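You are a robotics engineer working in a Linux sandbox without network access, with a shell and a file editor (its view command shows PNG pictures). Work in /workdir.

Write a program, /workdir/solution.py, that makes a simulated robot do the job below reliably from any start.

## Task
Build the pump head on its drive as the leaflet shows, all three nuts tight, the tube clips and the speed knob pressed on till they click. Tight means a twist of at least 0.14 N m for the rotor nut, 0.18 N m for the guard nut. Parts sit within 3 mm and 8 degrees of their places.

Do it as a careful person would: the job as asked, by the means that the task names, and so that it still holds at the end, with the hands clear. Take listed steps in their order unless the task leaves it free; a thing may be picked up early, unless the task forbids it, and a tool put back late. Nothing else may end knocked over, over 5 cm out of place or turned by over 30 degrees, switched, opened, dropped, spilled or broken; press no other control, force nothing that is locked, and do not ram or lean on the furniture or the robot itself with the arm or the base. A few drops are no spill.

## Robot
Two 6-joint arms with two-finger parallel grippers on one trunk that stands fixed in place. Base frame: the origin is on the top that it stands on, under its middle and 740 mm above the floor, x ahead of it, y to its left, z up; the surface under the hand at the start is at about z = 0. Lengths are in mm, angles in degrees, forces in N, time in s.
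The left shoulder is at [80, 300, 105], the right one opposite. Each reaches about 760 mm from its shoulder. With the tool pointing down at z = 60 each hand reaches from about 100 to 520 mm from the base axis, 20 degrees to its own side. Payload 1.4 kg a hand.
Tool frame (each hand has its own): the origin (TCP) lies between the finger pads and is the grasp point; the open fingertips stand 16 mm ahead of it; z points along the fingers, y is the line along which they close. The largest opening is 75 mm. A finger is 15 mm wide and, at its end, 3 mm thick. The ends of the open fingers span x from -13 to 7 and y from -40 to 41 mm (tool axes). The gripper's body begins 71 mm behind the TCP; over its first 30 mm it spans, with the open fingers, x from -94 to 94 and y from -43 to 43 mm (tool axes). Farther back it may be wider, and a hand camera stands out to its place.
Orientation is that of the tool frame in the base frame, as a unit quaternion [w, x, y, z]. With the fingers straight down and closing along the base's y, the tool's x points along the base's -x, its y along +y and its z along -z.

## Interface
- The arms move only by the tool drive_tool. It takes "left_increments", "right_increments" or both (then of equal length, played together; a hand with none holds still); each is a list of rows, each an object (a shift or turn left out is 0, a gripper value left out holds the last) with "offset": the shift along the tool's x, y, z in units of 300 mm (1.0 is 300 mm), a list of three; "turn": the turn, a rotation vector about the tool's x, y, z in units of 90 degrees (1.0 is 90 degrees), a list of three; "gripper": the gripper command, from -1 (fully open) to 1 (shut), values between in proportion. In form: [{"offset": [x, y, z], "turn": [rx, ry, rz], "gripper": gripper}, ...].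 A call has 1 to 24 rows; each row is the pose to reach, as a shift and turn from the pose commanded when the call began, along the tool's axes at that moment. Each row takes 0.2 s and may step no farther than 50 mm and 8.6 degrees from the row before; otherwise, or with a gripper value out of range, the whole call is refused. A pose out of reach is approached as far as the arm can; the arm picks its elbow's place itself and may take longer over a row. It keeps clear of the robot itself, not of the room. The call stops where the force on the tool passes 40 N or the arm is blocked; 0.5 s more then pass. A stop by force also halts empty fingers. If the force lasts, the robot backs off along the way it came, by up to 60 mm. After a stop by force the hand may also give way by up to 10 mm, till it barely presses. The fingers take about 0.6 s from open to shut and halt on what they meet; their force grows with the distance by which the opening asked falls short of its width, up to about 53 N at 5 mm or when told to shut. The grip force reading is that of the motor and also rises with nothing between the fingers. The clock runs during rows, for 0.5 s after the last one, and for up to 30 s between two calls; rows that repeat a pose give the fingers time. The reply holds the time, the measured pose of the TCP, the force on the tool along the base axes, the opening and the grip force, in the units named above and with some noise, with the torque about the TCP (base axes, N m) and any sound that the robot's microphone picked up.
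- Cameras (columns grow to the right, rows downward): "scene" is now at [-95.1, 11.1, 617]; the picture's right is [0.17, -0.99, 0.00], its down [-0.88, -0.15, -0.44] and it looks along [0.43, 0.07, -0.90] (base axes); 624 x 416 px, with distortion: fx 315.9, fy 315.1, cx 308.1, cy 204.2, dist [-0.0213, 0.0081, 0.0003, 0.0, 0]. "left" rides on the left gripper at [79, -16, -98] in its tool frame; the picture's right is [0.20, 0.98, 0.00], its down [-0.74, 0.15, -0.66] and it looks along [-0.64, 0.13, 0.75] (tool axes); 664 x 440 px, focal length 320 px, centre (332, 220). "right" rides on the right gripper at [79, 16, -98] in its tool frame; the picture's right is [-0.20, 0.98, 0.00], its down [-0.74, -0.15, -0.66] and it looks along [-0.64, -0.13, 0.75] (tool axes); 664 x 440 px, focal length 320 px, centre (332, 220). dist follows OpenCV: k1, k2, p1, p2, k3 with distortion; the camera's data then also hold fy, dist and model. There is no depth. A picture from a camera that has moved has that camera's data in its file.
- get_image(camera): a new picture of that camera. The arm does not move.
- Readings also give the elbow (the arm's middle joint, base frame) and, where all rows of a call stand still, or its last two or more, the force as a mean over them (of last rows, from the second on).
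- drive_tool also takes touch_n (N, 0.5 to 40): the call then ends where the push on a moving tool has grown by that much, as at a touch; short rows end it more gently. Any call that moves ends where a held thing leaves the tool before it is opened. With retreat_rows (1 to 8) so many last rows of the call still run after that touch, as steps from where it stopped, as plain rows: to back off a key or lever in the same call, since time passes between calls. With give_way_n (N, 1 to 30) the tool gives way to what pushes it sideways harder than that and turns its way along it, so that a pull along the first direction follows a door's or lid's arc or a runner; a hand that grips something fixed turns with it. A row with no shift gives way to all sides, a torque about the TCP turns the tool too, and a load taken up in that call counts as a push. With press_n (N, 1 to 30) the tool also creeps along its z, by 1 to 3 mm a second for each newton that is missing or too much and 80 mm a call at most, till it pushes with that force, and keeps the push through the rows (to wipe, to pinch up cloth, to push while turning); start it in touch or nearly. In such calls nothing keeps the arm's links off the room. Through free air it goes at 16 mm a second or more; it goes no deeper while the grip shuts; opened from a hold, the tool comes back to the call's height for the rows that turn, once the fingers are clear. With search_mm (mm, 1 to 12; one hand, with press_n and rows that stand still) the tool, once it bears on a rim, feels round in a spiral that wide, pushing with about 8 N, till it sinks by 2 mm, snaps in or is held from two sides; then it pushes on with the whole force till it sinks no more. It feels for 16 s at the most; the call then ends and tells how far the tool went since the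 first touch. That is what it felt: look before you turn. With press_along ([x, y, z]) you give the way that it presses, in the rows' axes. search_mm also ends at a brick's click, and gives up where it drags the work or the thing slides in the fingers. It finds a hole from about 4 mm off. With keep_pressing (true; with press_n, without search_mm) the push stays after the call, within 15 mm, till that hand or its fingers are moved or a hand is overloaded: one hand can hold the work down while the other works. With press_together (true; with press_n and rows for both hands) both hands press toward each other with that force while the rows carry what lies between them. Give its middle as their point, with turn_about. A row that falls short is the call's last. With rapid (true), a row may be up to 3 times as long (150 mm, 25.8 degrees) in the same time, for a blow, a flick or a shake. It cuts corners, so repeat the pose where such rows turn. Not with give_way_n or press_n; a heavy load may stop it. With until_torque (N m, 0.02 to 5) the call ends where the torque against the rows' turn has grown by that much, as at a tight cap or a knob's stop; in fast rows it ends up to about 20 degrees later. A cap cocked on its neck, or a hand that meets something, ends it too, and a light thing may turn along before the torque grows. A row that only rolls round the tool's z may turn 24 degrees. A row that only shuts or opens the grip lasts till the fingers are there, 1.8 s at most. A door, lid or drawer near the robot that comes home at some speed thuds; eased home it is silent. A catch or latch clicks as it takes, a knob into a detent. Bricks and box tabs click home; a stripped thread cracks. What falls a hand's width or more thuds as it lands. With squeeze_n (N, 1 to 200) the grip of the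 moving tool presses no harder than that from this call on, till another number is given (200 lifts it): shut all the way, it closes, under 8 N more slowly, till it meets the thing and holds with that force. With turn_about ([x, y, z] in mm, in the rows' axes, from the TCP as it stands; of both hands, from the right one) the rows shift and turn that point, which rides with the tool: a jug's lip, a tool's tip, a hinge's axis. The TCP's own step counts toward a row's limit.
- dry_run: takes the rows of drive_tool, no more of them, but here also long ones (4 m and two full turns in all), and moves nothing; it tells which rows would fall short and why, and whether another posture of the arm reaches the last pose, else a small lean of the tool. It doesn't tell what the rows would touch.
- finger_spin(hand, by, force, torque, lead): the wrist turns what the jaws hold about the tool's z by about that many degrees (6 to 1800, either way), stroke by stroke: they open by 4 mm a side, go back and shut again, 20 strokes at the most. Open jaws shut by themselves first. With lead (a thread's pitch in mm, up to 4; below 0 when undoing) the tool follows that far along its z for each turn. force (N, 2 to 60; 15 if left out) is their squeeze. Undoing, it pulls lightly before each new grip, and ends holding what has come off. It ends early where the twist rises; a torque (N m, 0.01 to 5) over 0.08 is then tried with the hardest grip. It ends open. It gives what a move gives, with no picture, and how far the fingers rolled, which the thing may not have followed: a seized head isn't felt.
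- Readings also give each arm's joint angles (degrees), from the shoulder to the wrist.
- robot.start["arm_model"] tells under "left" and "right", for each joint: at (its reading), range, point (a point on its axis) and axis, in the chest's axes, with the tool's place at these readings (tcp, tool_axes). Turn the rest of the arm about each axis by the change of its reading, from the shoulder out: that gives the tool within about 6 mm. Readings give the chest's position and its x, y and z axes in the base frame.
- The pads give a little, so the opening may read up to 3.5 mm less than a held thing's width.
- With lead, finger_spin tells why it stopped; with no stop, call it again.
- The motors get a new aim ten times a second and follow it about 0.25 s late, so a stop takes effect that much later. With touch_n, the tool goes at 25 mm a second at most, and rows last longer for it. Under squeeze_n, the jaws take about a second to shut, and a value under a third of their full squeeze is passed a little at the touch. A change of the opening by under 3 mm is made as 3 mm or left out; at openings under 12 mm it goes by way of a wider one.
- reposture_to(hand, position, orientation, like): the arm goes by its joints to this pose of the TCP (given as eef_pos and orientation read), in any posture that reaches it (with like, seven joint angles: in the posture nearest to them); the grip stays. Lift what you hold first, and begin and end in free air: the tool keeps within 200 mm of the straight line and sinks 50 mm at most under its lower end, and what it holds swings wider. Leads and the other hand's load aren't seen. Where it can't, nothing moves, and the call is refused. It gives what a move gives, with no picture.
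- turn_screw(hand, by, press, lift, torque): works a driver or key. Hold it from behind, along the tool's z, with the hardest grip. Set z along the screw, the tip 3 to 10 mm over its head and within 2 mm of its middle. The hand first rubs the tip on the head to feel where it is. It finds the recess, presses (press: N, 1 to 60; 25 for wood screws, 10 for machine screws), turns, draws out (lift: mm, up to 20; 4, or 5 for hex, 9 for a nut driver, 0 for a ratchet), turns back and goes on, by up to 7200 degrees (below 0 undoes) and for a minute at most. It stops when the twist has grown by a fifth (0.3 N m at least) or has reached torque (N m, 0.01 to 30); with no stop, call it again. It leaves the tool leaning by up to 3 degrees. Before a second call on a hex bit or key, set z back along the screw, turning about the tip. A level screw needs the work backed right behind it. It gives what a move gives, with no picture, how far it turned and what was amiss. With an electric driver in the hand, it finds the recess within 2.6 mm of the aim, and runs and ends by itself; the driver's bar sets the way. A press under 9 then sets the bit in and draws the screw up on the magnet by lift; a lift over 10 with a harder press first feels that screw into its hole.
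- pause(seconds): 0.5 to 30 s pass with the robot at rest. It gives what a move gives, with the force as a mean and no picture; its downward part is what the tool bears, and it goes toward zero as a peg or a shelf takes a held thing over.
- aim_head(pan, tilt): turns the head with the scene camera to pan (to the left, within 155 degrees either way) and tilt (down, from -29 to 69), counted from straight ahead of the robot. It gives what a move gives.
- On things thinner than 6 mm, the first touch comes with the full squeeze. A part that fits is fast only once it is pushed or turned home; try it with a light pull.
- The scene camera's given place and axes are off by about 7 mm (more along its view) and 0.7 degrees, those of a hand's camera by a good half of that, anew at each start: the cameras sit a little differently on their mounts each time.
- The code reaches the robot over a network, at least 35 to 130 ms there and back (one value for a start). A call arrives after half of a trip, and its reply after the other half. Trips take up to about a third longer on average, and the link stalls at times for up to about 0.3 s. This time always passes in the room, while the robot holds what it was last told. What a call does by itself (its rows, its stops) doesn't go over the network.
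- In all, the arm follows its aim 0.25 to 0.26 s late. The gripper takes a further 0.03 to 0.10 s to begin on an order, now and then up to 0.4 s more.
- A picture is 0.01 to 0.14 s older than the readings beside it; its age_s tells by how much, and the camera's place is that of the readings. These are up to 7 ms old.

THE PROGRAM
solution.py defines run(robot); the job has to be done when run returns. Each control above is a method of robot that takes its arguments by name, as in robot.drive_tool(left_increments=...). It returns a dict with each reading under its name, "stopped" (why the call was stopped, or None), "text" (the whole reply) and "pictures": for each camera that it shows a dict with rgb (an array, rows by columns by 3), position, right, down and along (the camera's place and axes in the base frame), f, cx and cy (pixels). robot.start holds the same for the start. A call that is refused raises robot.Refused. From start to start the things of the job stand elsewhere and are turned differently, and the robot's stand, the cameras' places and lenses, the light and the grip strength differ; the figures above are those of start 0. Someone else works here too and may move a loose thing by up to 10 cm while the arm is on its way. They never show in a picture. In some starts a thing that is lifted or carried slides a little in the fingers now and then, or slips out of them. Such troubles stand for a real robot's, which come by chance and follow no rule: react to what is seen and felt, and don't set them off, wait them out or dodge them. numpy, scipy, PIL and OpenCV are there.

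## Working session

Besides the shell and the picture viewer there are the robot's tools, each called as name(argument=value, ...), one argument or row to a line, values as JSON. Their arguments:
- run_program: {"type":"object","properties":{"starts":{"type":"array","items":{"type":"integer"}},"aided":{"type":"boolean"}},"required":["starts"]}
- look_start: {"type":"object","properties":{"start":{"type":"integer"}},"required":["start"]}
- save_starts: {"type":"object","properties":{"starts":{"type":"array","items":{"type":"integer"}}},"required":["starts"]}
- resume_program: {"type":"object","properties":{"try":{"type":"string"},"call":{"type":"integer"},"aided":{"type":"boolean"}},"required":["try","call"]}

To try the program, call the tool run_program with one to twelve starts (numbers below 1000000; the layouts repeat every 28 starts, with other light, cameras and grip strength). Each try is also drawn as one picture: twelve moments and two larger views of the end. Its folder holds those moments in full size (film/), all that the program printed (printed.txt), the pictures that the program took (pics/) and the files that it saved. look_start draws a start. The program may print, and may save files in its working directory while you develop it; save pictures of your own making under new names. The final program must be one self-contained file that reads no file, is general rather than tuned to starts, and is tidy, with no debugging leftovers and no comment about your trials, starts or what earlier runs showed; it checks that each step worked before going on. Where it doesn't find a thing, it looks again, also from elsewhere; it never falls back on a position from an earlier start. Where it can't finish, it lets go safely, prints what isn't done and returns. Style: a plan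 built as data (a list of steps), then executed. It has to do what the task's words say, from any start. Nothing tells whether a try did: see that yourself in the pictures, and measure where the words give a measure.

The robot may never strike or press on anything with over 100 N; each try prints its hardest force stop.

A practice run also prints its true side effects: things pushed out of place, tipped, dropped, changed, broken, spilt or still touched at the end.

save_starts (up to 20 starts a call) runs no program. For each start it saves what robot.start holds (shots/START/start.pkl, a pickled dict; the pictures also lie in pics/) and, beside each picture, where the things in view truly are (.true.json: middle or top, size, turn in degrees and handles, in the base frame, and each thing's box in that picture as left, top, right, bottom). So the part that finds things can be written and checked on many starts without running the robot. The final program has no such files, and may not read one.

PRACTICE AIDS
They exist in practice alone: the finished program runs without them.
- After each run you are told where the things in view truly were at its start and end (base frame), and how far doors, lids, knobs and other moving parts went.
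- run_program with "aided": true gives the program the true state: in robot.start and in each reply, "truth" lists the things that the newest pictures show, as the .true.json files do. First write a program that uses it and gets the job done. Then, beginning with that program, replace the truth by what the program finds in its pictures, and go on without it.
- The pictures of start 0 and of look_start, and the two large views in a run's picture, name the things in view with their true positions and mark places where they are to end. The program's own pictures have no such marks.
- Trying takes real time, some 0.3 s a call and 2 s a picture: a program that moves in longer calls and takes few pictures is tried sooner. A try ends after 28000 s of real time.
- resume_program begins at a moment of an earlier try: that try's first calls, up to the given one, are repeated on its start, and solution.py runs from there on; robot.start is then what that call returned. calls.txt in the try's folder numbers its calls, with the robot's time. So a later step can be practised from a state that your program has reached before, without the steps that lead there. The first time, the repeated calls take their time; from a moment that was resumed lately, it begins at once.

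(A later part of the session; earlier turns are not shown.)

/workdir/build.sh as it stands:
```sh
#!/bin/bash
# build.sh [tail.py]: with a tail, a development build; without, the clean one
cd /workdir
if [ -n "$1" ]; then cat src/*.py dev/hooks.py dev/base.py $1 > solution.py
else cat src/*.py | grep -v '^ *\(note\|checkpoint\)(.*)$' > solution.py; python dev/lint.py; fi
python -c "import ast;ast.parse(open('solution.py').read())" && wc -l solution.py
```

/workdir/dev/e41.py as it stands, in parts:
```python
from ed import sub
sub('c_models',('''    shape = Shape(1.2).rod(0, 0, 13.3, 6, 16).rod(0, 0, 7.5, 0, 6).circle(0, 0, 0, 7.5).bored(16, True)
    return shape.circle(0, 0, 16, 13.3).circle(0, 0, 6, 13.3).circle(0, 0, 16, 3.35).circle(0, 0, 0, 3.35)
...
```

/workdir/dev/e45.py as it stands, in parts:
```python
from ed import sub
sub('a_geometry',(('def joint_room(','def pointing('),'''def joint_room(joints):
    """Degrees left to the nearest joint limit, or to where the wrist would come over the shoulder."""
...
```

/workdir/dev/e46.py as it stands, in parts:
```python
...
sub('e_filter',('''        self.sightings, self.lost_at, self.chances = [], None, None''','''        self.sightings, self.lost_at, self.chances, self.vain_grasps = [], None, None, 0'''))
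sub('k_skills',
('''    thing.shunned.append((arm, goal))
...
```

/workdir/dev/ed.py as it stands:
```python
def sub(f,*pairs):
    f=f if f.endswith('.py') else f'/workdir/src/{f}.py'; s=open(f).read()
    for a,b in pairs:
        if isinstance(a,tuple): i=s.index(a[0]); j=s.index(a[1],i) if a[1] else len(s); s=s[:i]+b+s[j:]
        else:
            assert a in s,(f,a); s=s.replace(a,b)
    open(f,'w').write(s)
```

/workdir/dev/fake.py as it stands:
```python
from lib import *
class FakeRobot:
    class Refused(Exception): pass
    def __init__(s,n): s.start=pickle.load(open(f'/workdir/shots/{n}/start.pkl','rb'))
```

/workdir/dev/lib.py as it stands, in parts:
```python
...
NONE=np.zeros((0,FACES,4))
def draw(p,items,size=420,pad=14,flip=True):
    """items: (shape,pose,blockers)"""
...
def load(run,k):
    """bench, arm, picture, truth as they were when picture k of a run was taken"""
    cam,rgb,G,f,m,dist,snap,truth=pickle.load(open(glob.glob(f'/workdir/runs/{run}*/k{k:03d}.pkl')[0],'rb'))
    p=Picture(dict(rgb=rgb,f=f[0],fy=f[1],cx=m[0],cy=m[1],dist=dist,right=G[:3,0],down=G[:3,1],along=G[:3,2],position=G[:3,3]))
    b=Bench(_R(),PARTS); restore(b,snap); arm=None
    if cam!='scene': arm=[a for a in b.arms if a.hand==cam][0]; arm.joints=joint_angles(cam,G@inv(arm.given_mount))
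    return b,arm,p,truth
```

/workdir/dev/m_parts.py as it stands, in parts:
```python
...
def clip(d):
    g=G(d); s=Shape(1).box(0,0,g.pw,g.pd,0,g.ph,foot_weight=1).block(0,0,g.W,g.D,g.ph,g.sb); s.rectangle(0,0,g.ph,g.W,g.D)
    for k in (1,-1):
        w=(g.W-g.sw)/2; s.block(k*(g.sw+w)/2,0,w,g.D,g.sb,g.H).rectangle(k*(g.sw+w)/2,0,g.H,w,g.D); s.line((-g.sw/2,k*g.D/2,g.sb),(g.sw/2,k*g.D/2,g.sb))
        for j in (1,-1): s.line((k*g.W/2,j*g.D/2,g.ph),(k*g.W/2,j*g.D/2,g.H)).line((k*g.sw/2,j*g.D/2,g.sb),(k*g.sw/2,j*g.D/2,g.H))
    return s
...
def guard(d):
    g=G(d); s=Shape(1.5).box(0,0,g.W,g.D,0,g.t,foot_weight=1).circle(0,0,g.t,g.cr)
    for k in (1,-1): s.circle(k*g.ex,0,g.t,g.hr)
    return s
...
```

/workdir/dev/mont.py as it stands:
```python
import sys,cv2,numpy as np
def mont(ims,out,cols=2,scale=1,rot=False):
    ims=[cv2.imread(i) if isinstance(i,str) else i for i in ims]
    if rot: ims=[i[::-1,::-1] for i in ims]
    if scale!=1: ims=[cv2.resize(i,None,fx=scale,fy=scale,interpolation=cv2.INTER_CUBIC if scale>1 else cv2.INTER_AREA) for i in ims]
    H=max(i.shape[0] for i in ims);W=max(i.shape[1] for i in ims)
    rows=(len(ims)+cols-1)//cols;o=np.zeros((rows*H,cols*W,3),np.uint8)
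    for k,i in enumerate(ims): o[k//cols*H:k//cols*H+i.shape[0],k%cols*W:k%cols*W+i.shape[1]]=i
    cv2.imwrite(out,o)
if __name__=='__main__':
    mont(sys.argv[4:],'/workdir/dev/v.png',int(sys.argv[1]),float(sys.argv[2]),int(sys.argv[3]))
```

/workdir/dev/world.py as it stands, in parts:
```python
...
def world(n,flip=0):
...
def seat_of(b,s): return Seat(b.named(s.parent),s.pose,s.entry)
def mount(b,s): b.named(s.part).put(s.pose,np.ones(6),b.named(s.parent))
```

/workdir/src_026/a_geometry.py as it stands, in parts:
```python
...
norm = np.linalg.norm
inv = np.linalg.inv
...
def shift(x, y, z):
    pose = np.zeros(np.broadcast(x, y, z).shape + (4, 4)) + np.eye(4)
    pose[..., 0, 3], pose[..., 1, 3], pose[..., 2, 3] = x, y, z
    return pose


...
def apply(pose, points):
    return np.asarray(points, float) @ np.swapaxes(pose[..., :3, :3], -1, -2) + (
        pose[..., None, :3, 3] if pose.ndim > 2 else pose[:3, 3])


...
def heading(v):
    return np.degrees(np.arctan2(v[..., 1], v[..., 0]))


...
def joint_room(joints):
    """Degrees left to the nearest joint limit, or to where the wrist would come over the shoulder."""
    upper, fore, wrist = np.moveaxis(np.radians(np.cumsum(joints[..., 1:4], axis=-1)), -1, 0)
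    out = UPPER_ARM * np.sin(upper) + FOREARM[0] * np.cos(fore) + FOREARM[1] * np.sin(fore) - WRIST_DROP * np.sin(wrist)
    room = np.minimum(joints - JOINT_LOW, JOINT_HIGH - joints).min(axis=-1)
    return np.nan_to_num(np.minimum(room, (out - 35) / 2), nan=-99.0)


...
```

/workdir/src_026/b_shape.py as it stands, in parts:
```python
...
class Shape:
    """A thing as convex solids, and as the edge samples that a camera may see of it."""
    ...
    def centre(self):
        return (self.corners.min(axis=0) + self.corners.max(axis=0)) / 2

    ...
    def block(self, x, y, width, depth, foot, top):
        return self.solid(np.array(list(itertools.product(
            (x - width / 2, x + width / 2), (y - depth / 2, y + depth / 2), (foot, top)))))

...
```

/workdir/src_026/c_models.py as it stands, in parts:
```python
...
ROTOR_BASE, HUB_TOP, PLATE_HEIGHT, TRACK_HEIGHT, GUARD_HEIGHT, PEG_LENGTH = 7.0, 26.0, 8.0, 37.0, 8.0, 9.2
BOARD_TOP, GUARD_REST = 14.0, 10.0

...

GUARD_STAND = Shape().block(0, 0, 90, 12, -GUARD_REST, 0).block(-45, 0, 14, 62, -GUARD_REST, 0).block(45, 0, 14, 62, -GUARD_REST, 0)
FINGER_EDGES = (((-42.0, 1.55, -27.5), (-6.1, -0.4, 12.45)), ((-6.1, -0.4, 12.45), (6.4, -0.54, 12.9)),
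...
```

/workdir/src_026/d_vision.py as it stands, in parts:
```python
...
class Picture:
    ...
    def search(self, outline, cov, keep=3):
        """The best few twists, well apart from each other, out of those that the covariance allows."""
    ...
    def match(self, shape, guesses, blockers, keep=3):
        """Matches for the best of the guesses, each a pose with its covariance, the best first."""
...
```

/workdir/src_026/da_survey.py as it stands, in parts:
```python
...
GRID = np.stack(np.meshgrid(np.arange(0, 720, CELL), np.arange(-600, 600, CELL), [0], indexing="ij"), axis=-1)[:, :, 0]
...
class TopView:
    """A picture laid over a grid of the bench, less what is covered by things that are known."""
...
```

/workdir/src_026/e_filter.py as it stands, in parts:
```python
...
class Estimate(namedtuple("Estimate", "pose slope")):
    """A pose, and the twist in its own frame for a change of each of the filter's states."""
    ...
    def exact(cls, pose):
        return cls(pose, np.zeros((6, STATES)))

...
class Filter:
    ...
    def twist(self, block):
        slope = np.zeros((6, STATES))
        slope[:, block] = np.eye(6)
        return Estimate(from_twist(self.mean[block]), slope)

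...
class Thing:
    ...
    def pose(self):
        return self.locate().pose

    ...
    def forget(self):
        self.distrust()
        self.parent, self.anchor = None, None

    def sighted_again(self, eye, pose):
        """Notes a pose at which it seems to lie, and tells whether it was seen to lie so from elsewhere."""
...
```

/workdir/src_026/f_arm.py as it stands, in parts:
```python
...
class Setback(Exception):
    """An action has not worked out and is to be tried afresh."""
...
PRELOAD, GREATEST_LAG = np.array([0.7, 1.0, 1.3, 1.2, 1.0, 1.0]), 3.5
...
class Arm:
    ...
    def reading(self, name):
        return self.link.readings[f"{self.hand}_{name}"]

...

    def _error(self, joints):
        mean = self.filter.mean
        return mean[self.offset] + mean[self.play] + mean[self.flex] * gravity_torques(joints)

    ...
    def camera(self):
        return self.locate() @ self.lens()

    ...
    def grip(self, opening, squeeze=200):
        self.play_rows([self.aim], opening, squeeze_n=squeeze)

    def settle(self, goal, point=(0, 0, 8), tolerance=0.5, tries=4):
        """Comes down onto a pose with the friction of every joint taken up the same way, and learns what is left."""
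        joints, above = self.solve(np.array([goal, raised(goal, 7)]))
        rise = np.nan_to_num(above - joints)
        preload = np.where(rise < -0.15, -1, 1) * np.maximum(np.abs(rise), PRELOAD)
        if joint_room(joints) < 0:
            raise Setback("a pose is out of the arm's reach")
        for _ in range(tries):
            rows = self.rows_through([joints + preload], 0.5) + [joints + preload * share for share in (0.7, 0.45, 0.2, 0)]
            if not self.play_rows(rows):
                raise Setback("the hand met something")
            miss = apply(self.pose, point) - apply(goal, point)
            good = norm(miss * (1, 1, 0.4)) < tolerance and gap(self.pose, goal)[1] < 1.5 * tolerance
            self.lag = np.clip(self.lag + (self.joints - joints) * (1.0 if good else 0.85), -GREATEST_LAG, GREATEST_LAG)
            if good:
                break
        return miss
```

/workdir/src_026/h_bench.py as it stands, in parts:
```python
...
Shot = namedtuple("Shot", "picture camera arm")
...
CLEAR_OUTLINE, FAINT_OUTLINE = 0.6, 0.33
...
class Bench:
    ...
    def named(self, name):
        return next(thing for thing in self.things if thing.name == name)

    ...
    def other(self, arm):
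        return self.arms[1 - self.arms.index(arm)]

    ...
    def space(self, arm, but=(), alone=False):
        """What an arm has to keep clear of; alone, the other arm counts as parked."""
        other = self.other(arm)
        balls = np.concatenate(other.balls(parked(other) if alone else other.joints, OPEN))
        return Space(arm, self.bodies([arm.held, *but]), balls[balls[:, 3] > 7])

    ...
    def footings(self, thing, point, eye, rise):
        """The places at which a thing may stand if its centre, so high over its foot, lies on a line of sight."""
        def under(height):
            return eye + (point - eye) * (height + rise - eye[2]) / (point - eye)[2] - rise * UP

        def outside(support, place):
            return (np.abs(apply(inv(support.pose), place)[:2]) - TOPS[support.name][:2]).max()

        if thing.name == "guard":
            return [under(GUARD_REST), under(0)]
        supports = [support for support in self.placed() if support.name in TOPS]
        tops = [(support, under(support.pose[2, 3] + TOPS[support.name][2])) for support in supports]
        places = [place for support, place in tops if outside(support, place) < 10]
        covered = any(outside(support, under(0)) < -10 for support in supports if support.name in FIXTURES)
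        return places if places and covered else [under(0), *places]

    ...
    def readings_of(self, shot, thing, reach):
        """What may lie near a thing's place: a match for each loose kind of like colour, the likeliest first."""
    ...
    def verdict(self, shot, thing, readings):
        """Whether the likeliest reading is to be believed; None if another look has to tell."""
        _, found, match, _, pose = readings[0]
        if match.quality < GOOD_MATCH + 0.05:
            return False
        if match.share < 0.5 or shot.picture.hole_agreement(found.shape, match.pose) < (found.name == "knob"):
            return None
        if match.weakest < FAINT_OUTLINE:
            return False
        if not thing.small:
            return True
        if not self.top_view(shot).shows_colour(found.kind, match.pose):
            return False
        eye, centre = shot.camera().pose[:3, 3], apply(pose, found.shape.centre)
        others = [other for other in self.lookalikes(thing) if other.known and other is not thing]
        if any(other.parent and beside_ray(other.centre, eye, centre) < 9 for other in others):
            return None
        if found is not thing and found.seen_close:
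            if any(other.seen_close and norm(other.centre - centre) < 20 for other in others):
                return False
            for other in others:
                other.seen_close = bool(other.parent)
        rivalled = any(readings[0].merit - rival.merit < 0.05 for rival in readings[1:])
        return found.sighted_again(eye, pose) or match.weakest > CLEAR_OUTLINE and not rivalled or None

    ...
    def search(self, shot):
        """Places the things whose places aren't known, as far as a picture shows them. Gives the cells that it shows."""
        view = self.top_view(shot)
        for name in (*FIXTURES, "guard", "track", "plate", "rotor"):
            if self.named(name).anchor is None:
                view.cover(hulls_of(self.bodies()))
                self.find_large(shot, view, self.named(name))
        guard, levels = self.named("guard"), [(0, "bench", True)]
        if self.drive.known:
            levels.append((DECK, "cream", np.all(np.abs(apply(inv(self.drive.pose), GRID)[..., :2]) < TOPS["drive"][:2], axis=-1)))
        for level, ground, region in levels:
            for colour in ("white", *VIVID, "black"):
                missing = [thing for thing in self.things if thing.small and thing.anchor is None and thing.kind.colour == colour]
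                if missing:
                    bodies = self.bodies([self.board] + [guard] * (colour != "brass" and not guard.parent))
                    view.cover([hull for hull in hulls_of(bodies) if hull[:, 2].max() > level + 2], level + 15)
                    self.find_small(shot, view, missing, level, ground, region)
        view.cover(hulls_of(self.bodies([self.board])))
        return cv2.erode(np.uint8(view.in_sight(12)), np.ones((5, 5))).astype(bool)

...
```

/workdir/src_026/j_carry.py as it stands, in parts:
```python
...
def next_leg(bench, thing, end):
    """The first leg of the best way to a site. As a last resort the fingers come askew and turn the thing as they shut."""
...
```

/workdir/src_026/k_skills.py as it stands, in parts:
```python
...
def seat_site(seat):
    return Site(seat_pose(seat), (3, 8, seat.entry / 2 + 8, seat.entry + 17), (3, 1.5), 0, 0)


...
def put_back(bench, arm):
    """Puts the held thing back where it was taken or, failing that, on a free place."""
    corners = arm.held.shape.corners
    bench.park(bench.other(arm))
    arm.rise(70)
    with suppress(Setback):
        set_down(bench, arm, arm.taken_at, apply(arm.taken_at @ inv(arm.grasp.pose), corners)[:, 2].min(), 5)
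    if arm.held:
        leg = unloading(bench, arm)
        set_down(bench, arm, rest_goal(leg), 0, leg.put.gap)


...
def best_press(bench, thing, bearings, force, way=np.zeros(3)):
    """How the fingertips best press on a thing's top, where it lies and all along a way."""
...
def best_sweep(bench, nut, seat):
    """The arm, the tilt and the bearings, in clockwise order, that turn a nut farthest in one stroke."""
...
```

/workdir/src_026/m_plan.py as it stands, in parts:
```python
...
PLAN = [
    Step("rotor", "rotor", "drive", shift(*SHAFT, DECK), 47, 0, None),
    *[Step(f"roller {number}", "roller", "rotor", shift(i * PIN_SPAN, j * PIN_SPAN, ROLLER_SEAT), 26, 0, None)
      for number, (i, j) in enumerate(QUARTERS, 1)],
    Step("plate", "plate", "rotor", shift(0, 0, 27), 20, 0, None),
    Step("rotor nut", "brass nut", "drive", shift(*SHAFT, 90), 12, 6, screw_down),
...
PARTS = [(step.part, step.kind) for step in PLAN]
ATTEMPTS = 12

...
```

```bash
cd /workdir/dev; cat > e47.py <<'EOF'
from ed import sub
sub('c_models',
 ("BOARD_TOP, GUARD_REST = 14.0, 10.0","BOARD_TOP, GUARD_REST, BAR_TOP = 14.0, 10.0, 4.0"),
 ("GUARD_STAND = Shape().block(0, 0, 90, 12, -GUARD_REST, 0).block(-45, 0, 14, 62, -GUARD_REST, 0).block(45, 0, 14, 62, -GUARD_REST, 0)",
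  "GUARD_STAND = (Shape().block(0, 0, 90, 12, -GUARD_REST, BAR_TOP - GUARD_REST)\n               .block(-45, 0, 14, 62, -GUARD_REST, 0).block(45, 0, 14, 62, -GUARD_REST, 0))"))
sub('h_bench',
 ("""        covered = any(outside(support, under(0))""",
  """        if self.stand is not None and norm((under(BAR_TOP) - self.stand[:3, 3])[:2]) < 16:
            places.append(under(BAR_TOP))
        covered = any(outside(support, under(0))"""),
 ("""        for level, ground, region in levels:""",
  """        if guard.known and not guard.parent:
            levels.append((BAR_TOP, "orange", norm((GRID - guard.centre)[..., :2], axis=-1) < 45))
        for level, ground, region in levels:"""),
 ("""        return found.sighted_again(eye, pose) or match.weakest > CLEAR_OUTLINE and not rivalled or None""",
  """        plain = match.weakest > CLEAR_OUTLINE and match.share > 0.8 and centre[2] < 35
        return found.sighted_again(eye, pose) or plain and not rivalled or None"""),
 ("""        other = self.other(arm)
        if not other.held and np.abs(other.joints""",
  """        other = self.other(arm)
        arm.relax()
        if not other.held and np.abs(other.joints"""))
sub('f_arm',
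 ("""    def _error(self, joints):""",
  """    def relax(self):
        \"\"\"Keeps no more of the lag that it has learnt than friction can account for.\"\"\"
        self.lag = np.clip(self.lag, -0.7 * PRELOAD, 0.7 * PRELOAD)

    def _error(self, joints):"""),
 ("""            miss = apply(self.pose, point) - apply(goal, point)
""","""            miss = apply(self.pose, point) - apply(goal, point)
            if norm(miss) > 4 and norm(self.reading("force")) > 10:
                raise Setback("the hand met something")
"""))
sub('k_skills',
 ("""        if arm.held:
            arm.grip(0, arm.held.kind.squeeze)
        if arm.held and arm.opening < 1.5:""",
  """        arm.relax()
        if arm.held:
            arm.grip(0, arm.held.kind.squeeze)
        if arm.held and arm.opening < 1.5:"""))
sub('a_geometry',
 ('''    """Degrees left to the nearest joint limit, or to where the wrist would come over the shoulder."""''',
  '''    """Degrees left to the nearest joint limit, to where the wrist comes over the shoulder, or the arm folds onto itself."""'''),
 ("""    return np.nan_to_num(np.minimum(room, (out - 35) / 2), nan=-99.0)""",
  """    unfolded = 1.3 * (53 - joints[..., 2] - 0.35 * joints[..., 3])
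    return np.nan_to_num(np.min([room, (out - 35) / 2, unfolded], axis=0), nan=-99.0)"""))
sub('m_plan',("ATTEMPTS = 12","ATTEMPTS = 16"))
EOF
python e47.py; cd ..; cat dev/t_chain.py; cat dev/hooks.py; cat dev/x6.py dev/base.py
```

```text
from world import *
import lib; lib.note=print
def chain(n,name):
    b=world(n)
    for s in PLAN:
        if s.part==name: break
        mount(b,s)
    t=b.named(name); end=seat_site(seat_of(b,s)); print('==',n,name)
    for _ in range(5):
        leg=next_leg(b,t,end)
        if leg is None: print('none'); return
        g=t.kind.grasps[leg.grasp]; P=skewed(t,leg.skew)@leg.take.turn@g.pose; Q=leg.site.pose@leg.put.turn@g.pose@rot_y(-leg.put.lean)
        wt=lambda P: (round(np.degrees(np.arctan2(-P[2,0],-P[2,2]))),leg.arm.solve(P).round().astype(int).tolist())
        print(' ',leg.arm.hand,g[1:],'skew',leg.skew,'take',wt(P),round(leg.take.cost),leg.take.gap,'put',wt(Q),round(leg.put.cost),'lean',leg.put.lean,leg.site.pose[:3,3].round(),leg.site.pose[2,:3].round())
        if leg.site is end: return
        t.put(leg.site.pose,np.ones(6))
for a in sys.argv[1:]: n,name=a.split(':'); chain(int(n),name.replace('_',' '))
# development hooks, exec'd after the program's source
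import pickle,time,os,sys,traceback
sys.path.insert(0,'/workdir/dev')
from mont import mont
np.set_printoptions(precision=2,suppress=True,linewidth=200)
DEV=type('D',(),dict(n=0,t=0,pic=0,truth=[],items=[],log=[],cur=None,bench=None,calls=0))
def note(*a):
    with open('notes.txt','a') as f: print(f'[{DEV.calls} t{DEV.t:.0f} p{DEV.pic}]',*a,file=f)
_call=Link.call
def call(self,name,**k):
    r=_call(self,name,**k); DEV.calls+=1
    if 'time' in r: DEV.t=r['time']
    if DEV.t>LIMIT: raise KeyboardInterrupt('dev time limit')
    if r.get('truth'): DEV.truth=r['truth']
    DEV.log.append((name,k,{a:b for a,b in r.items() if a!='pictures'}))
    odd={a:b for a,b in r.items() if not any(a.endswith(e) for e in ('eef_pos','orientation','force','torque','opening','angles','elbow','z of','text','time','pictures','truth','tilt','chest position','chest axes','so far')) and b}
    if odd and name!='dry_run': note('REPLY',name,odd)
    return r
Link.call=call
def flush():
    p=DEV.cur
    if p is None: return
    im=cv2.resize((255*(p.rgb[:,:,::-1]/255)**.8).astype('u1'),None,fx=2,fy=2,interpolation=cv2.INTER_CUBIC)
    for uv,c in zip(DEV.items,itertools.cycle([(0,255,0),(255,0,255),(0,255,255),(255,255,0)])):
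        for q in uv*2+.5: cv2.circle(im,tuple((q*16).astype(int)),11,c,-1,cv2.LINE_AA,4)
    cv2.imwrite(f'o{DEV.pic:03d}.jpg',im if p.size[0]==624 else im[::-1,::-1],[1,88]); DEV.items=[]; DEV.cur=None
_pic=Link.picture
def picture(self,camera):
    flush(); p=_pic(self,camera); DEV.pic+=1; DEV.cur=p
    if DEV.bench is not None: pickle.dump((camera,p.rgb.astype('u1'),p.given_pose,p.focal,p.middle,p.distortion,snapshot(DEV.bench),DEV.truth),open(f'k{DEV.pic:03d}.pkl','wb')) if os.environ.get('KEEP','1')=='1' else 0
    return p
Link.picture=picture
def snapshot(b):
    f=b.filter; u=f.used; ref=lambda p: None if p is None else (p.hand if isinstance(p,Arm) else b.things.index(p))
    return dict(mean=f.mean[:u].copy(),cov=f.cov[:u,:u].astype('f8'),readings={k:v for k,v in b.link.readings.items() if k not in('pictures','truth')},stand=b.stand,
      arms=[{**{k:getattr(a,k) for k in('given_mount','command','lag','joints','barred','taken_at')},'held':ref(a.held),'grasp':a.grasp and tuple(a.grasp)} for a in b.arms],
      things=[(ref(t.parent),{k:v for k,v in vars(t).items() if k not in('filter','name','kind','shape','parent','block','shunned','chances','sightings')}) for t in b.things])
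def restore(b,s):
    u=len(s['mean']); b.filter.mean[:u]=s['mean']; b.filter.cov[:u,:u]=s['cov']; b.stand=s['stand']
    de=lambda p: None if p is None else ([a for a in b.arms if a.hand==p][0] if isinstance(p,str) else b.things[p])
    for t,(p,d) in zip(b.things,s['things']): vars(t).update(d); t.parent=de(p)
    for a,d in zip(b.arms,s['arms']): vars(a).update(d); a.held=de(d['held']); a.grasp=d['grasp'] and Grasp(*d['grasp'])
    b.link.readings={**b.link.readings,**s['readings']}
_tm=Filter.take_match
def take_match(self,relation,match,floor):
    c=getattr(DEV,'centre',np.zeros(3)); DEV.last=(match,to_twist(shift(*-c)@inv(relation().pose)@match.pose@shift(*c))); _tm(self,relation,match,floor)
Filter.take_match=take_match
def show(bench,shot,thing):
    if thing.known: DEV.items.append(shot.picture.outline(thing.shape,inv(shot.camera().pose)@thing.pose,bench.blockers(shot,thing.shape,thing.pose,[thing])).pixels)
_see=Bench.see
def see(self,shot,thing,*a,**k):
    DEV.last=None; DEV.centre=thing.shape.centre; r=_see(self,shot,thing,*a,**k)
    if r is not None: show(self,shot,thing); note('   see',shot.arm.hand[0] if shot.arm else 'h',thing.name,r,*((round(DEV.last[0].quality,2),round(DEV.last[0].share,2),DEV.last[1].round(1)) if DEV.last else ()))
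    return r
Bench.see=see
_st=Bench.see_twice
def st(self,shots,thing):
    a=thing.within_parent().pose@shift(*thing.shape.centre); r=_st(self,shots,thing); show(self,shots[1],thing); note('   moved',to_twist(inv(a)@thing.within_parent().pose@shift(*thing.shape.centre)).round(1)); return r
Bench.see_twice=st
_id=Bench.identify; _bg=Bench.best_guess; _lc=TopView.shows_colour
def bg(self,*a): r=_bg(self,*a); DEV.q=getattr(DEV,'q',[])+[r[0] and (a[1].name,round(float(r[0].quality),2),round(float(r[0].weakest),2),round(float(r[0].share),2),a[0].picture.hole_agreement(a[1].shape,r[0].pose))]; DEV.col=None; return r
def lc(self,*a): DEV.col=_lc(self,*a); return DEV.col
Bench.best_guess=bg; TopView.shows_colour=lc
def identify(self,shot,thing,*a,**k):
    DEV.q=[]; r=_id(self,shot,thing,*a,**k); show(self,shot,thing); note('   identify',thing.name,r,DEV.q,DEV.col,*((thing.centre.round(1),'tilt',angle_between(thing.pose[:3,2],UP).round()) if thing.known else ())); return r
Bench.identify=identify
_se=Bench.search
def search(self,shot):
    m=[t for t in self.things if not t.known]; r=_se(self,shot)
    for t in m: show(self,shot,t)
    note('   search',' '.join(f'{t.name}:'+(f'{t.centre[0]:.0f},{t.centre[1]:.0f}' if t.known else 'MISSING') for t in m)); return r
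Bench.search=search
_init=Bench.__init__
def init(self,*a): _init(self,*a); DEV.bench=self
Bench.__init__=init
def checkpoint(name): pickle.dump((DEV.calls,DEV.pic,snapshot(DEV.bench)),open(f'cp_{name}.pkl','wb')); note('CHECKPOINT',name,DEV.calls,'cpu',round(time.process_time()))
def finish(): flush(); pickle.dump(DEV.log,open('log.pkl','wb')); note('END cpu',round(time.process_time()))
SPECIAL=()
LIMIT=3500
NAMES={'pump drive':'drive','pump rotor':'rotor','rotor plate':'plate','roller':'roller','rotor nut':'brass nut','guard nut':'black nut','tube track':'track','rotor guard':'guard','speed knob':'knob','blue tube clip':'blue clip','red tube clip':'red clip','peg board':'board'}
START=int(os.getcwd().split('start')[-1]) if 'start' in os.getcwd() else -1
def judge(b,T,things=None):
    out=[]
    for t in things or b.things:
        tr=[x for x in T if NAMES.get(x['name']) and KINDS[NAMES[x['name']]] is t.kind]
        if not t.known: out.append(t.name.replace(' ','')+':-')
        elif tr:
            e=min(norm(t.centre[:2]-x['centre'][:2]) for x in tr); y=wrap(heading(t.pose[:3,0])-tr[0]['yaw'],t.kind.rests[0].period or 1) if t.shape.radius>25 else 0
            if e>18 or abs(y)>12: out.append(f"{t.name.replace(' ','').upper()}:{t.centre[0]:.0f},{t.centre[1]:.0f}y{y:.0f}")
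        elif t.name in FIXTURES: out.append(f'{t.name}({t.pose[0,3]:.0f},{t.pose[1,3]:.0f},{heading(t.pose[:3,0]):.0f})')
    return ' '.join(out)
def tname(n): return [(t['centre'],t['yaw'],t['tilt']) for t in DEV.truth if t['name']==n]
def begin(bench):
    get_bearings(bench); note('JUDGE',judge(bench,DEV.truth)); checkpoint('cal')
def state(tag,arm,home):
    note(tag,to_twist(inv(home)@(arm.held.pose if arm.held else arm.pose)),'F',arm.reading('force'),'M',arm.reading('wrist_torque'),'dq',arm.aim-arm.joints,'o',arm.opening)
real_run=run
def run(robot):
    try:
        if START in SPECIAL: bench=Bench(robot,PARTS); main(bench,bench.named,bench.drive)
        else: real_run(robot)
    except BaseException: note(traceback.format_exc()); print(traceback.format_exc()[-200:])
    finally:
        import resource; note('RSS',resource.getrusage(0).ru_maxrss//1024); checkpoint('end'); finish()
```

```bash
cd /workdir/dev; cat > t_lag.py <<'EOF'
import glob,pickle,numpy as np
from lib import *
L=[]
for f in sorted(glob.glob('/workdir/runs/026_start39[2-9]/k*.pkl'))[::4]:
    s=pickle.load(open(f,'rb'))[6]
    for a in s['arms']: L.append(a['lag'])
L=np.array(L); print(len(L)); print(np.percentile(L,[1,10,50,90,99],axis=0)); print(0.7*PRELOAD)
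EOF
python t_lag.py
cat > t_A.py <<'EOF'
import lib
from lib import *
lib.note=lambda *a:None
for k in (76,):
    b,arm,p,truth=load('026_start409',k)
    print([(t['name'],t['centre']) for t in truth if t['name']=='roller'], [(t.name,t.known) for t in b.things if 'roller' in t.name], b.named('guard').centre)
    shot=Shot(p,lambda: Estimate.exact(p.given_pose) @ b.filter.twist(b.head_mount),None)
    r=b.named('roller 4'); r.forget(); b.search(shot); print(k,r.known and r.centre)
for k in (58,59,60):
    b,arm,p,truth=load('026_start409',k)
    r=b.named('roller 4'); print(k,r.known and r.centre,r.seen_close)
    if r.known:
        shot=Shot(p,arm.camera,arm); R=b.readings_of(shot,r,6)
        print([(round(x.merit,2),round(x.match.quality,2),round(x.match.weakest,2),round(x.match.share,2),x.pose[:3,3].round(1),x.pose[2,2].round(2)) for x in R], b.verdict(shot,r,R))
EOF
python t_A.py
```

```text
458
[[-0.54 -0.75 -1.49 -0.47 -0.06 -0.27]
 [-0.11 -0.14 -0.68 -0.18  0.    0.  ]
 [ 0.08  0.28  0.    0.08  0.26  0.31]
 [ 0.3   0.72  0.46  0.55  0.62  1.02]
 [ 0.97  1.01  1.01  1.6   0.87  2.17]]
[0.49 0.7  0.91 0.84 0.7  0.7 ]
[('roller', [381.0, 153.0, 72.0]), ('roller', [214.0, 48.0, 13.0]), ('roller', [387.0, 118.0, 72.0]), ('roller', [422.0, 124.0, 72.0])] [('roller 1', True), ('roller 2', True), ('roller 3', True), ('roller 4', False)] [224.77  55.23  13.85]
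76 [243.12  54.58   9.  ]
58 [ 496.99 -268.86   11.13] FalseTraceback (most recent call last):
  File "/workdir/dev/t_A.py", line 14, in <module>
    print([(round(x.merit,2),round(x.match.quality,2),round(x.match.weakest,2),round(x.match.share,2),x.pose[:3,3].round(1),x.pose[2,2].round(2)) for x in R], b.verdict(shot,r,R))
                                                                                                                                                               ~~~~~~~~~^^^^^^^^^^
  File "/workdir/src/h_bench.py", line 251, in verdict
    _, found, match, _, pose = readings[0]
                               ~~~~~~~~^^^
IndexError: list index out of range
```

```bash
cd /workdir/dev; cat > t_A.py <<'EOF'
import lib
from lib import *
lib.note=lambda *a:None
b,arm,p,truth=load('026_start409',76)
print([(t['name'],t['centre'],t['yaw']) for t in truth if t['name']=='rotor guard'], b.named('guard').pose[:3,3],heading(b.named('guard').pose[:3,0]))
shot=Shot(p,lambda: Estimate.exact(p.given_pose) @ b.filter.twist(b.head_mount),None)
r=b.named('roller 4'); r.forget()
_sp=TopView.spots
def sp(self,c,n,h,g,reg):
    o=_sp(self,c,n,h,g,reg); print(c,h,g,[(round(float(s),2),q[:2].round().tolist()) for s,q in o[:4]]); return o
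TopView.spots=sp
b.search(shot); print(r.known and r.centre)
g=b.named('guard'); eye=shot.camera().pose
im=draw(p,[(g.shape,inv(eye)@g.pose,NONE),(r.shape,inv(eye)@shift(214,48,4),NONE)],600,30,False)
cv2.imwrite('/tmp/a.png',im)
EOF
python t_A.py; grep -n "guard" ../runs/026_start409/notes.txt | head -20
```

```text
[('rotor guard', [210.0, 52.0, 14.0], -92.0)] [224.86  55.25   9.85] 87.56716050611044
white 15 bench [(0.15, [240.0, 54.0]), (0.1, [519.0, 294.0]), (0.06, [516.0, 273.0]), (0.05, [390.0, -291.0])]
[243.12  54.58   9.  ]
1:[7 t10 p3]    search drive:411,113 leaflet:599,99 board:400,-174 rack:397,-363 rotor:332,509 roller 1:280,-83 roller 2:295,90 roller 3:479,-269 roller 4:MISSING plate:241,362 rotor nut:349,-277 track:545,423 blue clip:589,-185 red clip:152,-148 guard:223,56 guard nut 1:214,-219 guard nut 2:408,-259 knob:232,-156
25:[36 t56 p12]    search rotor:331,507 roller 1:289,-86 roller 2:302,87 roller 3:243,52 roller 4:497,-269 plate:245,365 rotor nut:358,-279 track:542,420 blue clip:594,-182 red clip:161,-151 guard:223,54 guard nut 1:223,-222 guard nut 2:417,-260 knob:241,-159
51:[77 t117 p20]    identify knob True [('guard nut 2', 0.63, 0.57, 1.0, -1), ('knob', 0.82, 0.78, 1.0, 1)] True [ 244.3 -159.     9.7] tilt 0.0
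147:[164 t242 p45]    search roller 2:306,26 roller 3:243,52 roller 4:497,-269 plate:247,365 rotor nut:358,-278 track:543,420 blue clip:598,-184 red clip:169,-152 guard:224,55 guard nut 1:224,-222 guard nut 2:417,-259
152:[168 t259 p46]    identify guard True [('guard', 0.79, 0.74, 0.77, 0)] None [224.1  55.   13.9] tilt 1.0
206:[225 t342 p61]    search roller 3:495,-271 roller 4:MISSING plate:247,365 rotor nut:359,-279 track:543,421 blue clip:598,-184 red clip:162,-150 guard nut 1:224,-222 guard nut 2:416,-259
214:[231 t358 p63]    identify guard nut 2 True [('knob', 0.72, 0.64, 0.67, 1), ('guard nut 2', 0.79, 0.74, 0.72, 1)] True [ 418.6 -259.8    8. ] tilt 0.0
261:[299 t468 p76]    search roller 4:MISSING plate:244,364 rotor nut:360,-278 track:543,421 blue clip:596,-182 red clip:170,-150 guard nut 1:224,-223
278:[324 t510 p83]    search roller 4:MISSING plate:243,364 rotor nut:361,-277 track:544,421 blue clip:599,-183 red clip:163,-150 guard nut 1:225,-221
301:[366 t582 p95]    search roller 4:MISSING plate:243,364 rotor nut:361,-277 track:544,421 blue clip:598,-183 red clip:163,-150 guard nut 1:226,-220
320:[392 t631 p102]    search roller 4:MISSING plate:248,366 rotor nut:361,-278 track:544,421 blue clip:598,-183 red clip:163,-150 guard nut 1:226,-220
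339:[422 t682 p111]    search roller 4:460,96 plate:244,364 rotor nut:361,-278 track:544,421 blue clip:599,-183 red clip:165,-150 guard nut 1:225,-222
356:[436 t715 p115]    search roller 4:MISSING plate:244,364 rotor nut:361,-278 track:544,421 blue clip:599,-183 red clip:163,-149 guard nut 1:226,-221
370:[463 t772 p121]    search roller 4:MISSING plate:244,364 rotor nut:361,-278 track:542,421 blue clip:598,-183 red clip:171,-151 guard nut 1:225,-223
379:[482 t804 p126]    search roller 4:MISSING plate:244,364 rotor nut:361,-278 track:543,421 blue clip:599,-183 red clip:171,-151 guard nut 1:225,-223
405:[538 t903 p140]    search roller 4:MISSING plate:244,364 rotor nut:361,-278 track:544,421 blue clip:604,-183 red clip:171,-151 guard nut 1:226,-221
423:[561 t943 p147]    search roller 4:MISSING plate:243,364 rotor nut:361,-278 track:544,421 blue clip:599,-183 red clip:171,-151 guard nut 1:226,-221
444:[590 t993 p156]    search roller 4:MISSING plate:244,364 rotor nut:361,-277 track:544,421 blue clip:602,-182 red clip:165,-150 guard nut 1:226,-221
462:[647 t1092 p169]    search roller 4:246,55 plate:244,365 rotor nut:361,-277 track:544,421 blue clip:599,-183 red clip:171,-151 guard nut 1:225,-223
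476:[659 t1113 p173]    search roller 4:246,55 plate:244,364 rotor nut:361,-277 track:544,421 blue clip:599,-183 red clip:171,-151 guard nut 1:226,-221
```

View /tmp/a.png

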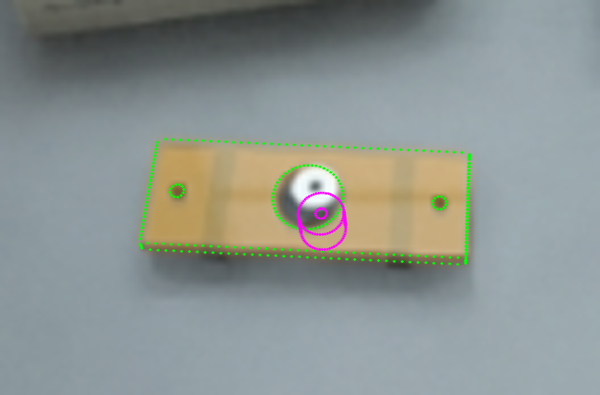

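```bash
cd /workdir/dev; cat > e48.py <<'EOF'
from ed import sub
sub('h_bench',
 ("""        if self.stand is not None and norm((under(BAR_TOP) - self.stand[:3, 3])[:2]) < 16:
            places.append(under(BAR_TOP))
""","""        if self.stand is not None and norm((under(BAR_TOP) - self.stand[:3, 3])[:2]) < 25:
            places.append(np.r_[self.stand[:2, 3], BAR_TOP])
"""))
EOF
python e48.py
cat > t_A.py <<'EOF'
import lib
from lib import *
lib.note=lambda *a:None
for k in (3,12,61,76,83,95,102,111):
    b,arm,p,truth=load('026_start409',k)
    shot=Shot(p,lambda: Estimate.exact(p.given_pose) @ b.filter.twist(b.head_mount),None)
    R=[t for t in b.things if 'roller' in t.name and not t.parent]
    for r in R: r.forget()
    b.search(shot); print(k,[r.centre.round() for r in R if r.known])
for k in (58,59,60):
    b,arm,p,truth=load('026_start409',k)
    r=b.named('roller 3'); print(k,r.known and r.centre,r.seen_close)
    if r.known:
        shot=Shot(p,arm.camera,arm); R=b.readings_of(shot,r,6)
        print([(round(x.merit,2),round(x.match.quality,2),round(x.match.weakest,2),round(x.match.share,2),x.pose[:3,3].round(1),x.pose[2,2].round(2)) for x in R], R and b.verdict(shot,r,R))
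EOF
python t_A.py
```

```text
3 [array([280., -83.,  17.]), array([295.,  90.,  16.]), array([ 479., -269.,   15.]), array([212.,  52.,  35.])]
12 [array([289., -86.,   8.]), array([302.,  87.,   9.]), array([ 490., -271.,    7.]), array([219.,  49.,  27.])]
61 [array([243.,  55.,   9.]), array([ 498., -269.,   11.])]
76 [array([243.,  55.,   9.])]
83 [array([243.,  55.,   9.])]
95 [array([243.,  55.,   9.])]
102 [array([243.,  55.,   9.])]
111 [array([243.,  55.,   9.])]
58 [243.14  51.55   9.  ] False
[(np.float64(0.65), np.float64(0.6), np.float64(0.41), np.float64(0.84), array([228.4,  49.9,   4.6]), np.float64(1.0))] None
59 [243.14  51.55   9.  ] False
[(np.float64(0.68), np.float64(0.63), np.float64(0.4), np.float64(0.8), array([228.1,  50.3,   4.2]), np.float64(1.0))] None
60 [243.14  51.55   9.  ] False
[(np.float64(0.69), np.float64(0.64), np.float64(0.5), np.float64(0.9), array([228. ,  52. ,   4.3]), np.float64(1.0))] None
```

```bash
cd /workdir/dev; cat t_plan.py; cat world.py; ls *.txt
```

```text
from fake import *
def note(*a): print(*a)
import lib; lib.note=note
exec(open('/workdir/dev/base.py').read().split('def calibrate')[0])
import json
def truth(n):
    T={}
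    for f in glob.glob(f'/workdir/shots/{n}/pics/*.true.json'):
        d=json.load(open(f)); d=d if isinstance(d,list) else d.get('things',d)
        for t in d: T[(t['name'],tuple(t['centre']))]=t
    return list(T.values())
if __name__=='__main__':
  for n in map(int,sys.argv[1:]):
    b=Bench(FakeRobot(n)); seed(b,truth(n))
    for a in b.arms: a.joints=parked(a)
    for th in b.things:
        if 'clip' not in th.name: continue
        t0=time.time()
        seat=Seat(b.drive,shift(SHAFT[0]+(-1 if 'blue' in th.name else 1)*SOCKET_SPAN,SOCKET_Y,56.3),9)
        S=[Site(th.pose,LIFT,0,0,False),*resting_sites(b,th),seat_site(seat)]; t1=time.time()
        P=CarryPlanner(b,th,S,[]); t2=time.time(); leg,c=P.first_leg()
        print(n,th.name,th.centre,len(S),c,leg and (leg.arm.hand,th.kind.grasps[leg.grasp][1:],leg.put.lean,S.index(leg.site) if 0 else leg.site.pose[:3,3]),len(P.holds),round(t1-t0,1),round(t2-t1,1),round(time.time()-t2,1))
from fake import *
N={'pump drive':'drive','pump rotor':'rotor','rotor plate':'plate','roller':'roller','rotor nut':'brass nut','guard nut':'black nut','tube track':'track','rotor guard':'guard','speed knob':'knob','blue tube clip':'blue clip','red tube clip':'red clip'}
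W=pickle.load(open('/workdir/dev/world.pkl','rb'))
def world(n,flip=0):
    b=Bench(FakeRobot(n),PARTS); w=W[n]
    for a in b.arms: a.joints=parked(a); a.command=tool_pose(a.hand,a.joints)
    for k,v in w['fix'].items():
        if k!='drive': b.named(k).put(v if (n,k)!=(15,'leaflet') else shift(505,150,0)@rot_z(-6),np.ones(6))
    for t in w['T']:
        if t['name'] not in N: continue
        th=next(x for x in b.things if x.kind is KINDS[N[t['name']]] and not x.known)
        tilt=t['tilt']; turn=np.eye(4)
        if tilt>10:
            if 'clip' in th.name: turn=rot_z(180*flip)@(rot_x(180) if tilt>150 else rot_x(90) if t['foot_top_z'][1]-t['foot_top_z'][0]<18.5 else rot_y(90))
            else: turn=rot_z(180*flip)@rot_y(tilt)
        st=resting(th.shape,turn); z=t['centre'][2]-apply(st,th.shape.centre)[2]
        if th.name=='drive' or abs(z)<3: z=0
        th.put(shift(*t['centre'][:2],z)@rot_z(t['yaw'])@st,np.ones(6)); th.seen_close=True
        if th.name=='guard': b.stand=th.pose
    return b
def seat_of(b,s): return Seat(b.named(s.parent),s.pose,s.entry)
def mount(b,s): b.named(s.part).put(s.pose,np.ones(6),b.named(s.parent))
a0.txt
a1.txt
b0.txt
b1.txt
synth.txt
```

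```bash
cd /workdir/dev; cat > t_all.py <<'EOF'
from world import *
import lib
costs=[]
lib.note=lambda *a: costs.append(a[1]) if a[0]=='cost' else None
def run_layout(n):
    b=world(n); out=[]
    for s in PLAN:
        t=b.named(s.part)
        if t.known:
            seat=seat_of(b,s); leg=next_leg(b,t,seat_site(seat)); c=costs[-1]
            if leg is None or c>110: out.append(f'{s.part}:{c:.0f}')
            mount(b,s)
            try:
                if s.finish is screw_down:
                    sw=best_sweep(b,t,seat)
                    if len(sw.bearings)<9: out.append(f'{s.part} sweep {len(sw.bearings)}')
                if s.finish is press_home:
                    across=(-30,-15,0,15,30,150,165,180,195,210) if 'clip' in t.name else range(0,360,15)
                    p=best_press(b,t,heading(t.pose[:3,1])+np.array(across),34)
                    if p.cost>25: out.append(f'{s.part} press {p.cost:.0f}')
            except Setback as e: out.append(str(e))
        else: mount(b,s)
    print(n,out,flush=True)
for n in sys.argv[1:]: run_layout(int(n))
EOF
export OMP_NUM_THREADS=1 OPENBLAS_NUM_THREADS=1
(timeout 560 python t_all.py 21 7 0 13 17 2 5 6 8 27 1 3 4 9 > c0.txt 2>&1 &) ; timeout 560 python t_all.py 10 11 12 14 15 16 18 19 20 22 23 24 25 26 > c1.txt 2>&1; sleep 5; cat c0.txt c1.txt
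```

```text
21 ['blue clip:130']
7 ['blue clip:143']
0 []
13 []
17 []
10 []
11 []
12 []
14 []
15 []
16 []
18 []
19 []
20 []
```

```bash
cd /workdir; pkill -f t_all.py; ./build.sh dev/x6.py; rm -rf runs/019_* runs/020_* runs/022_*; df -h . | tail -1
```

```text
2914 solution.py
/dev/vda        252G   12G   70G  15% /
```

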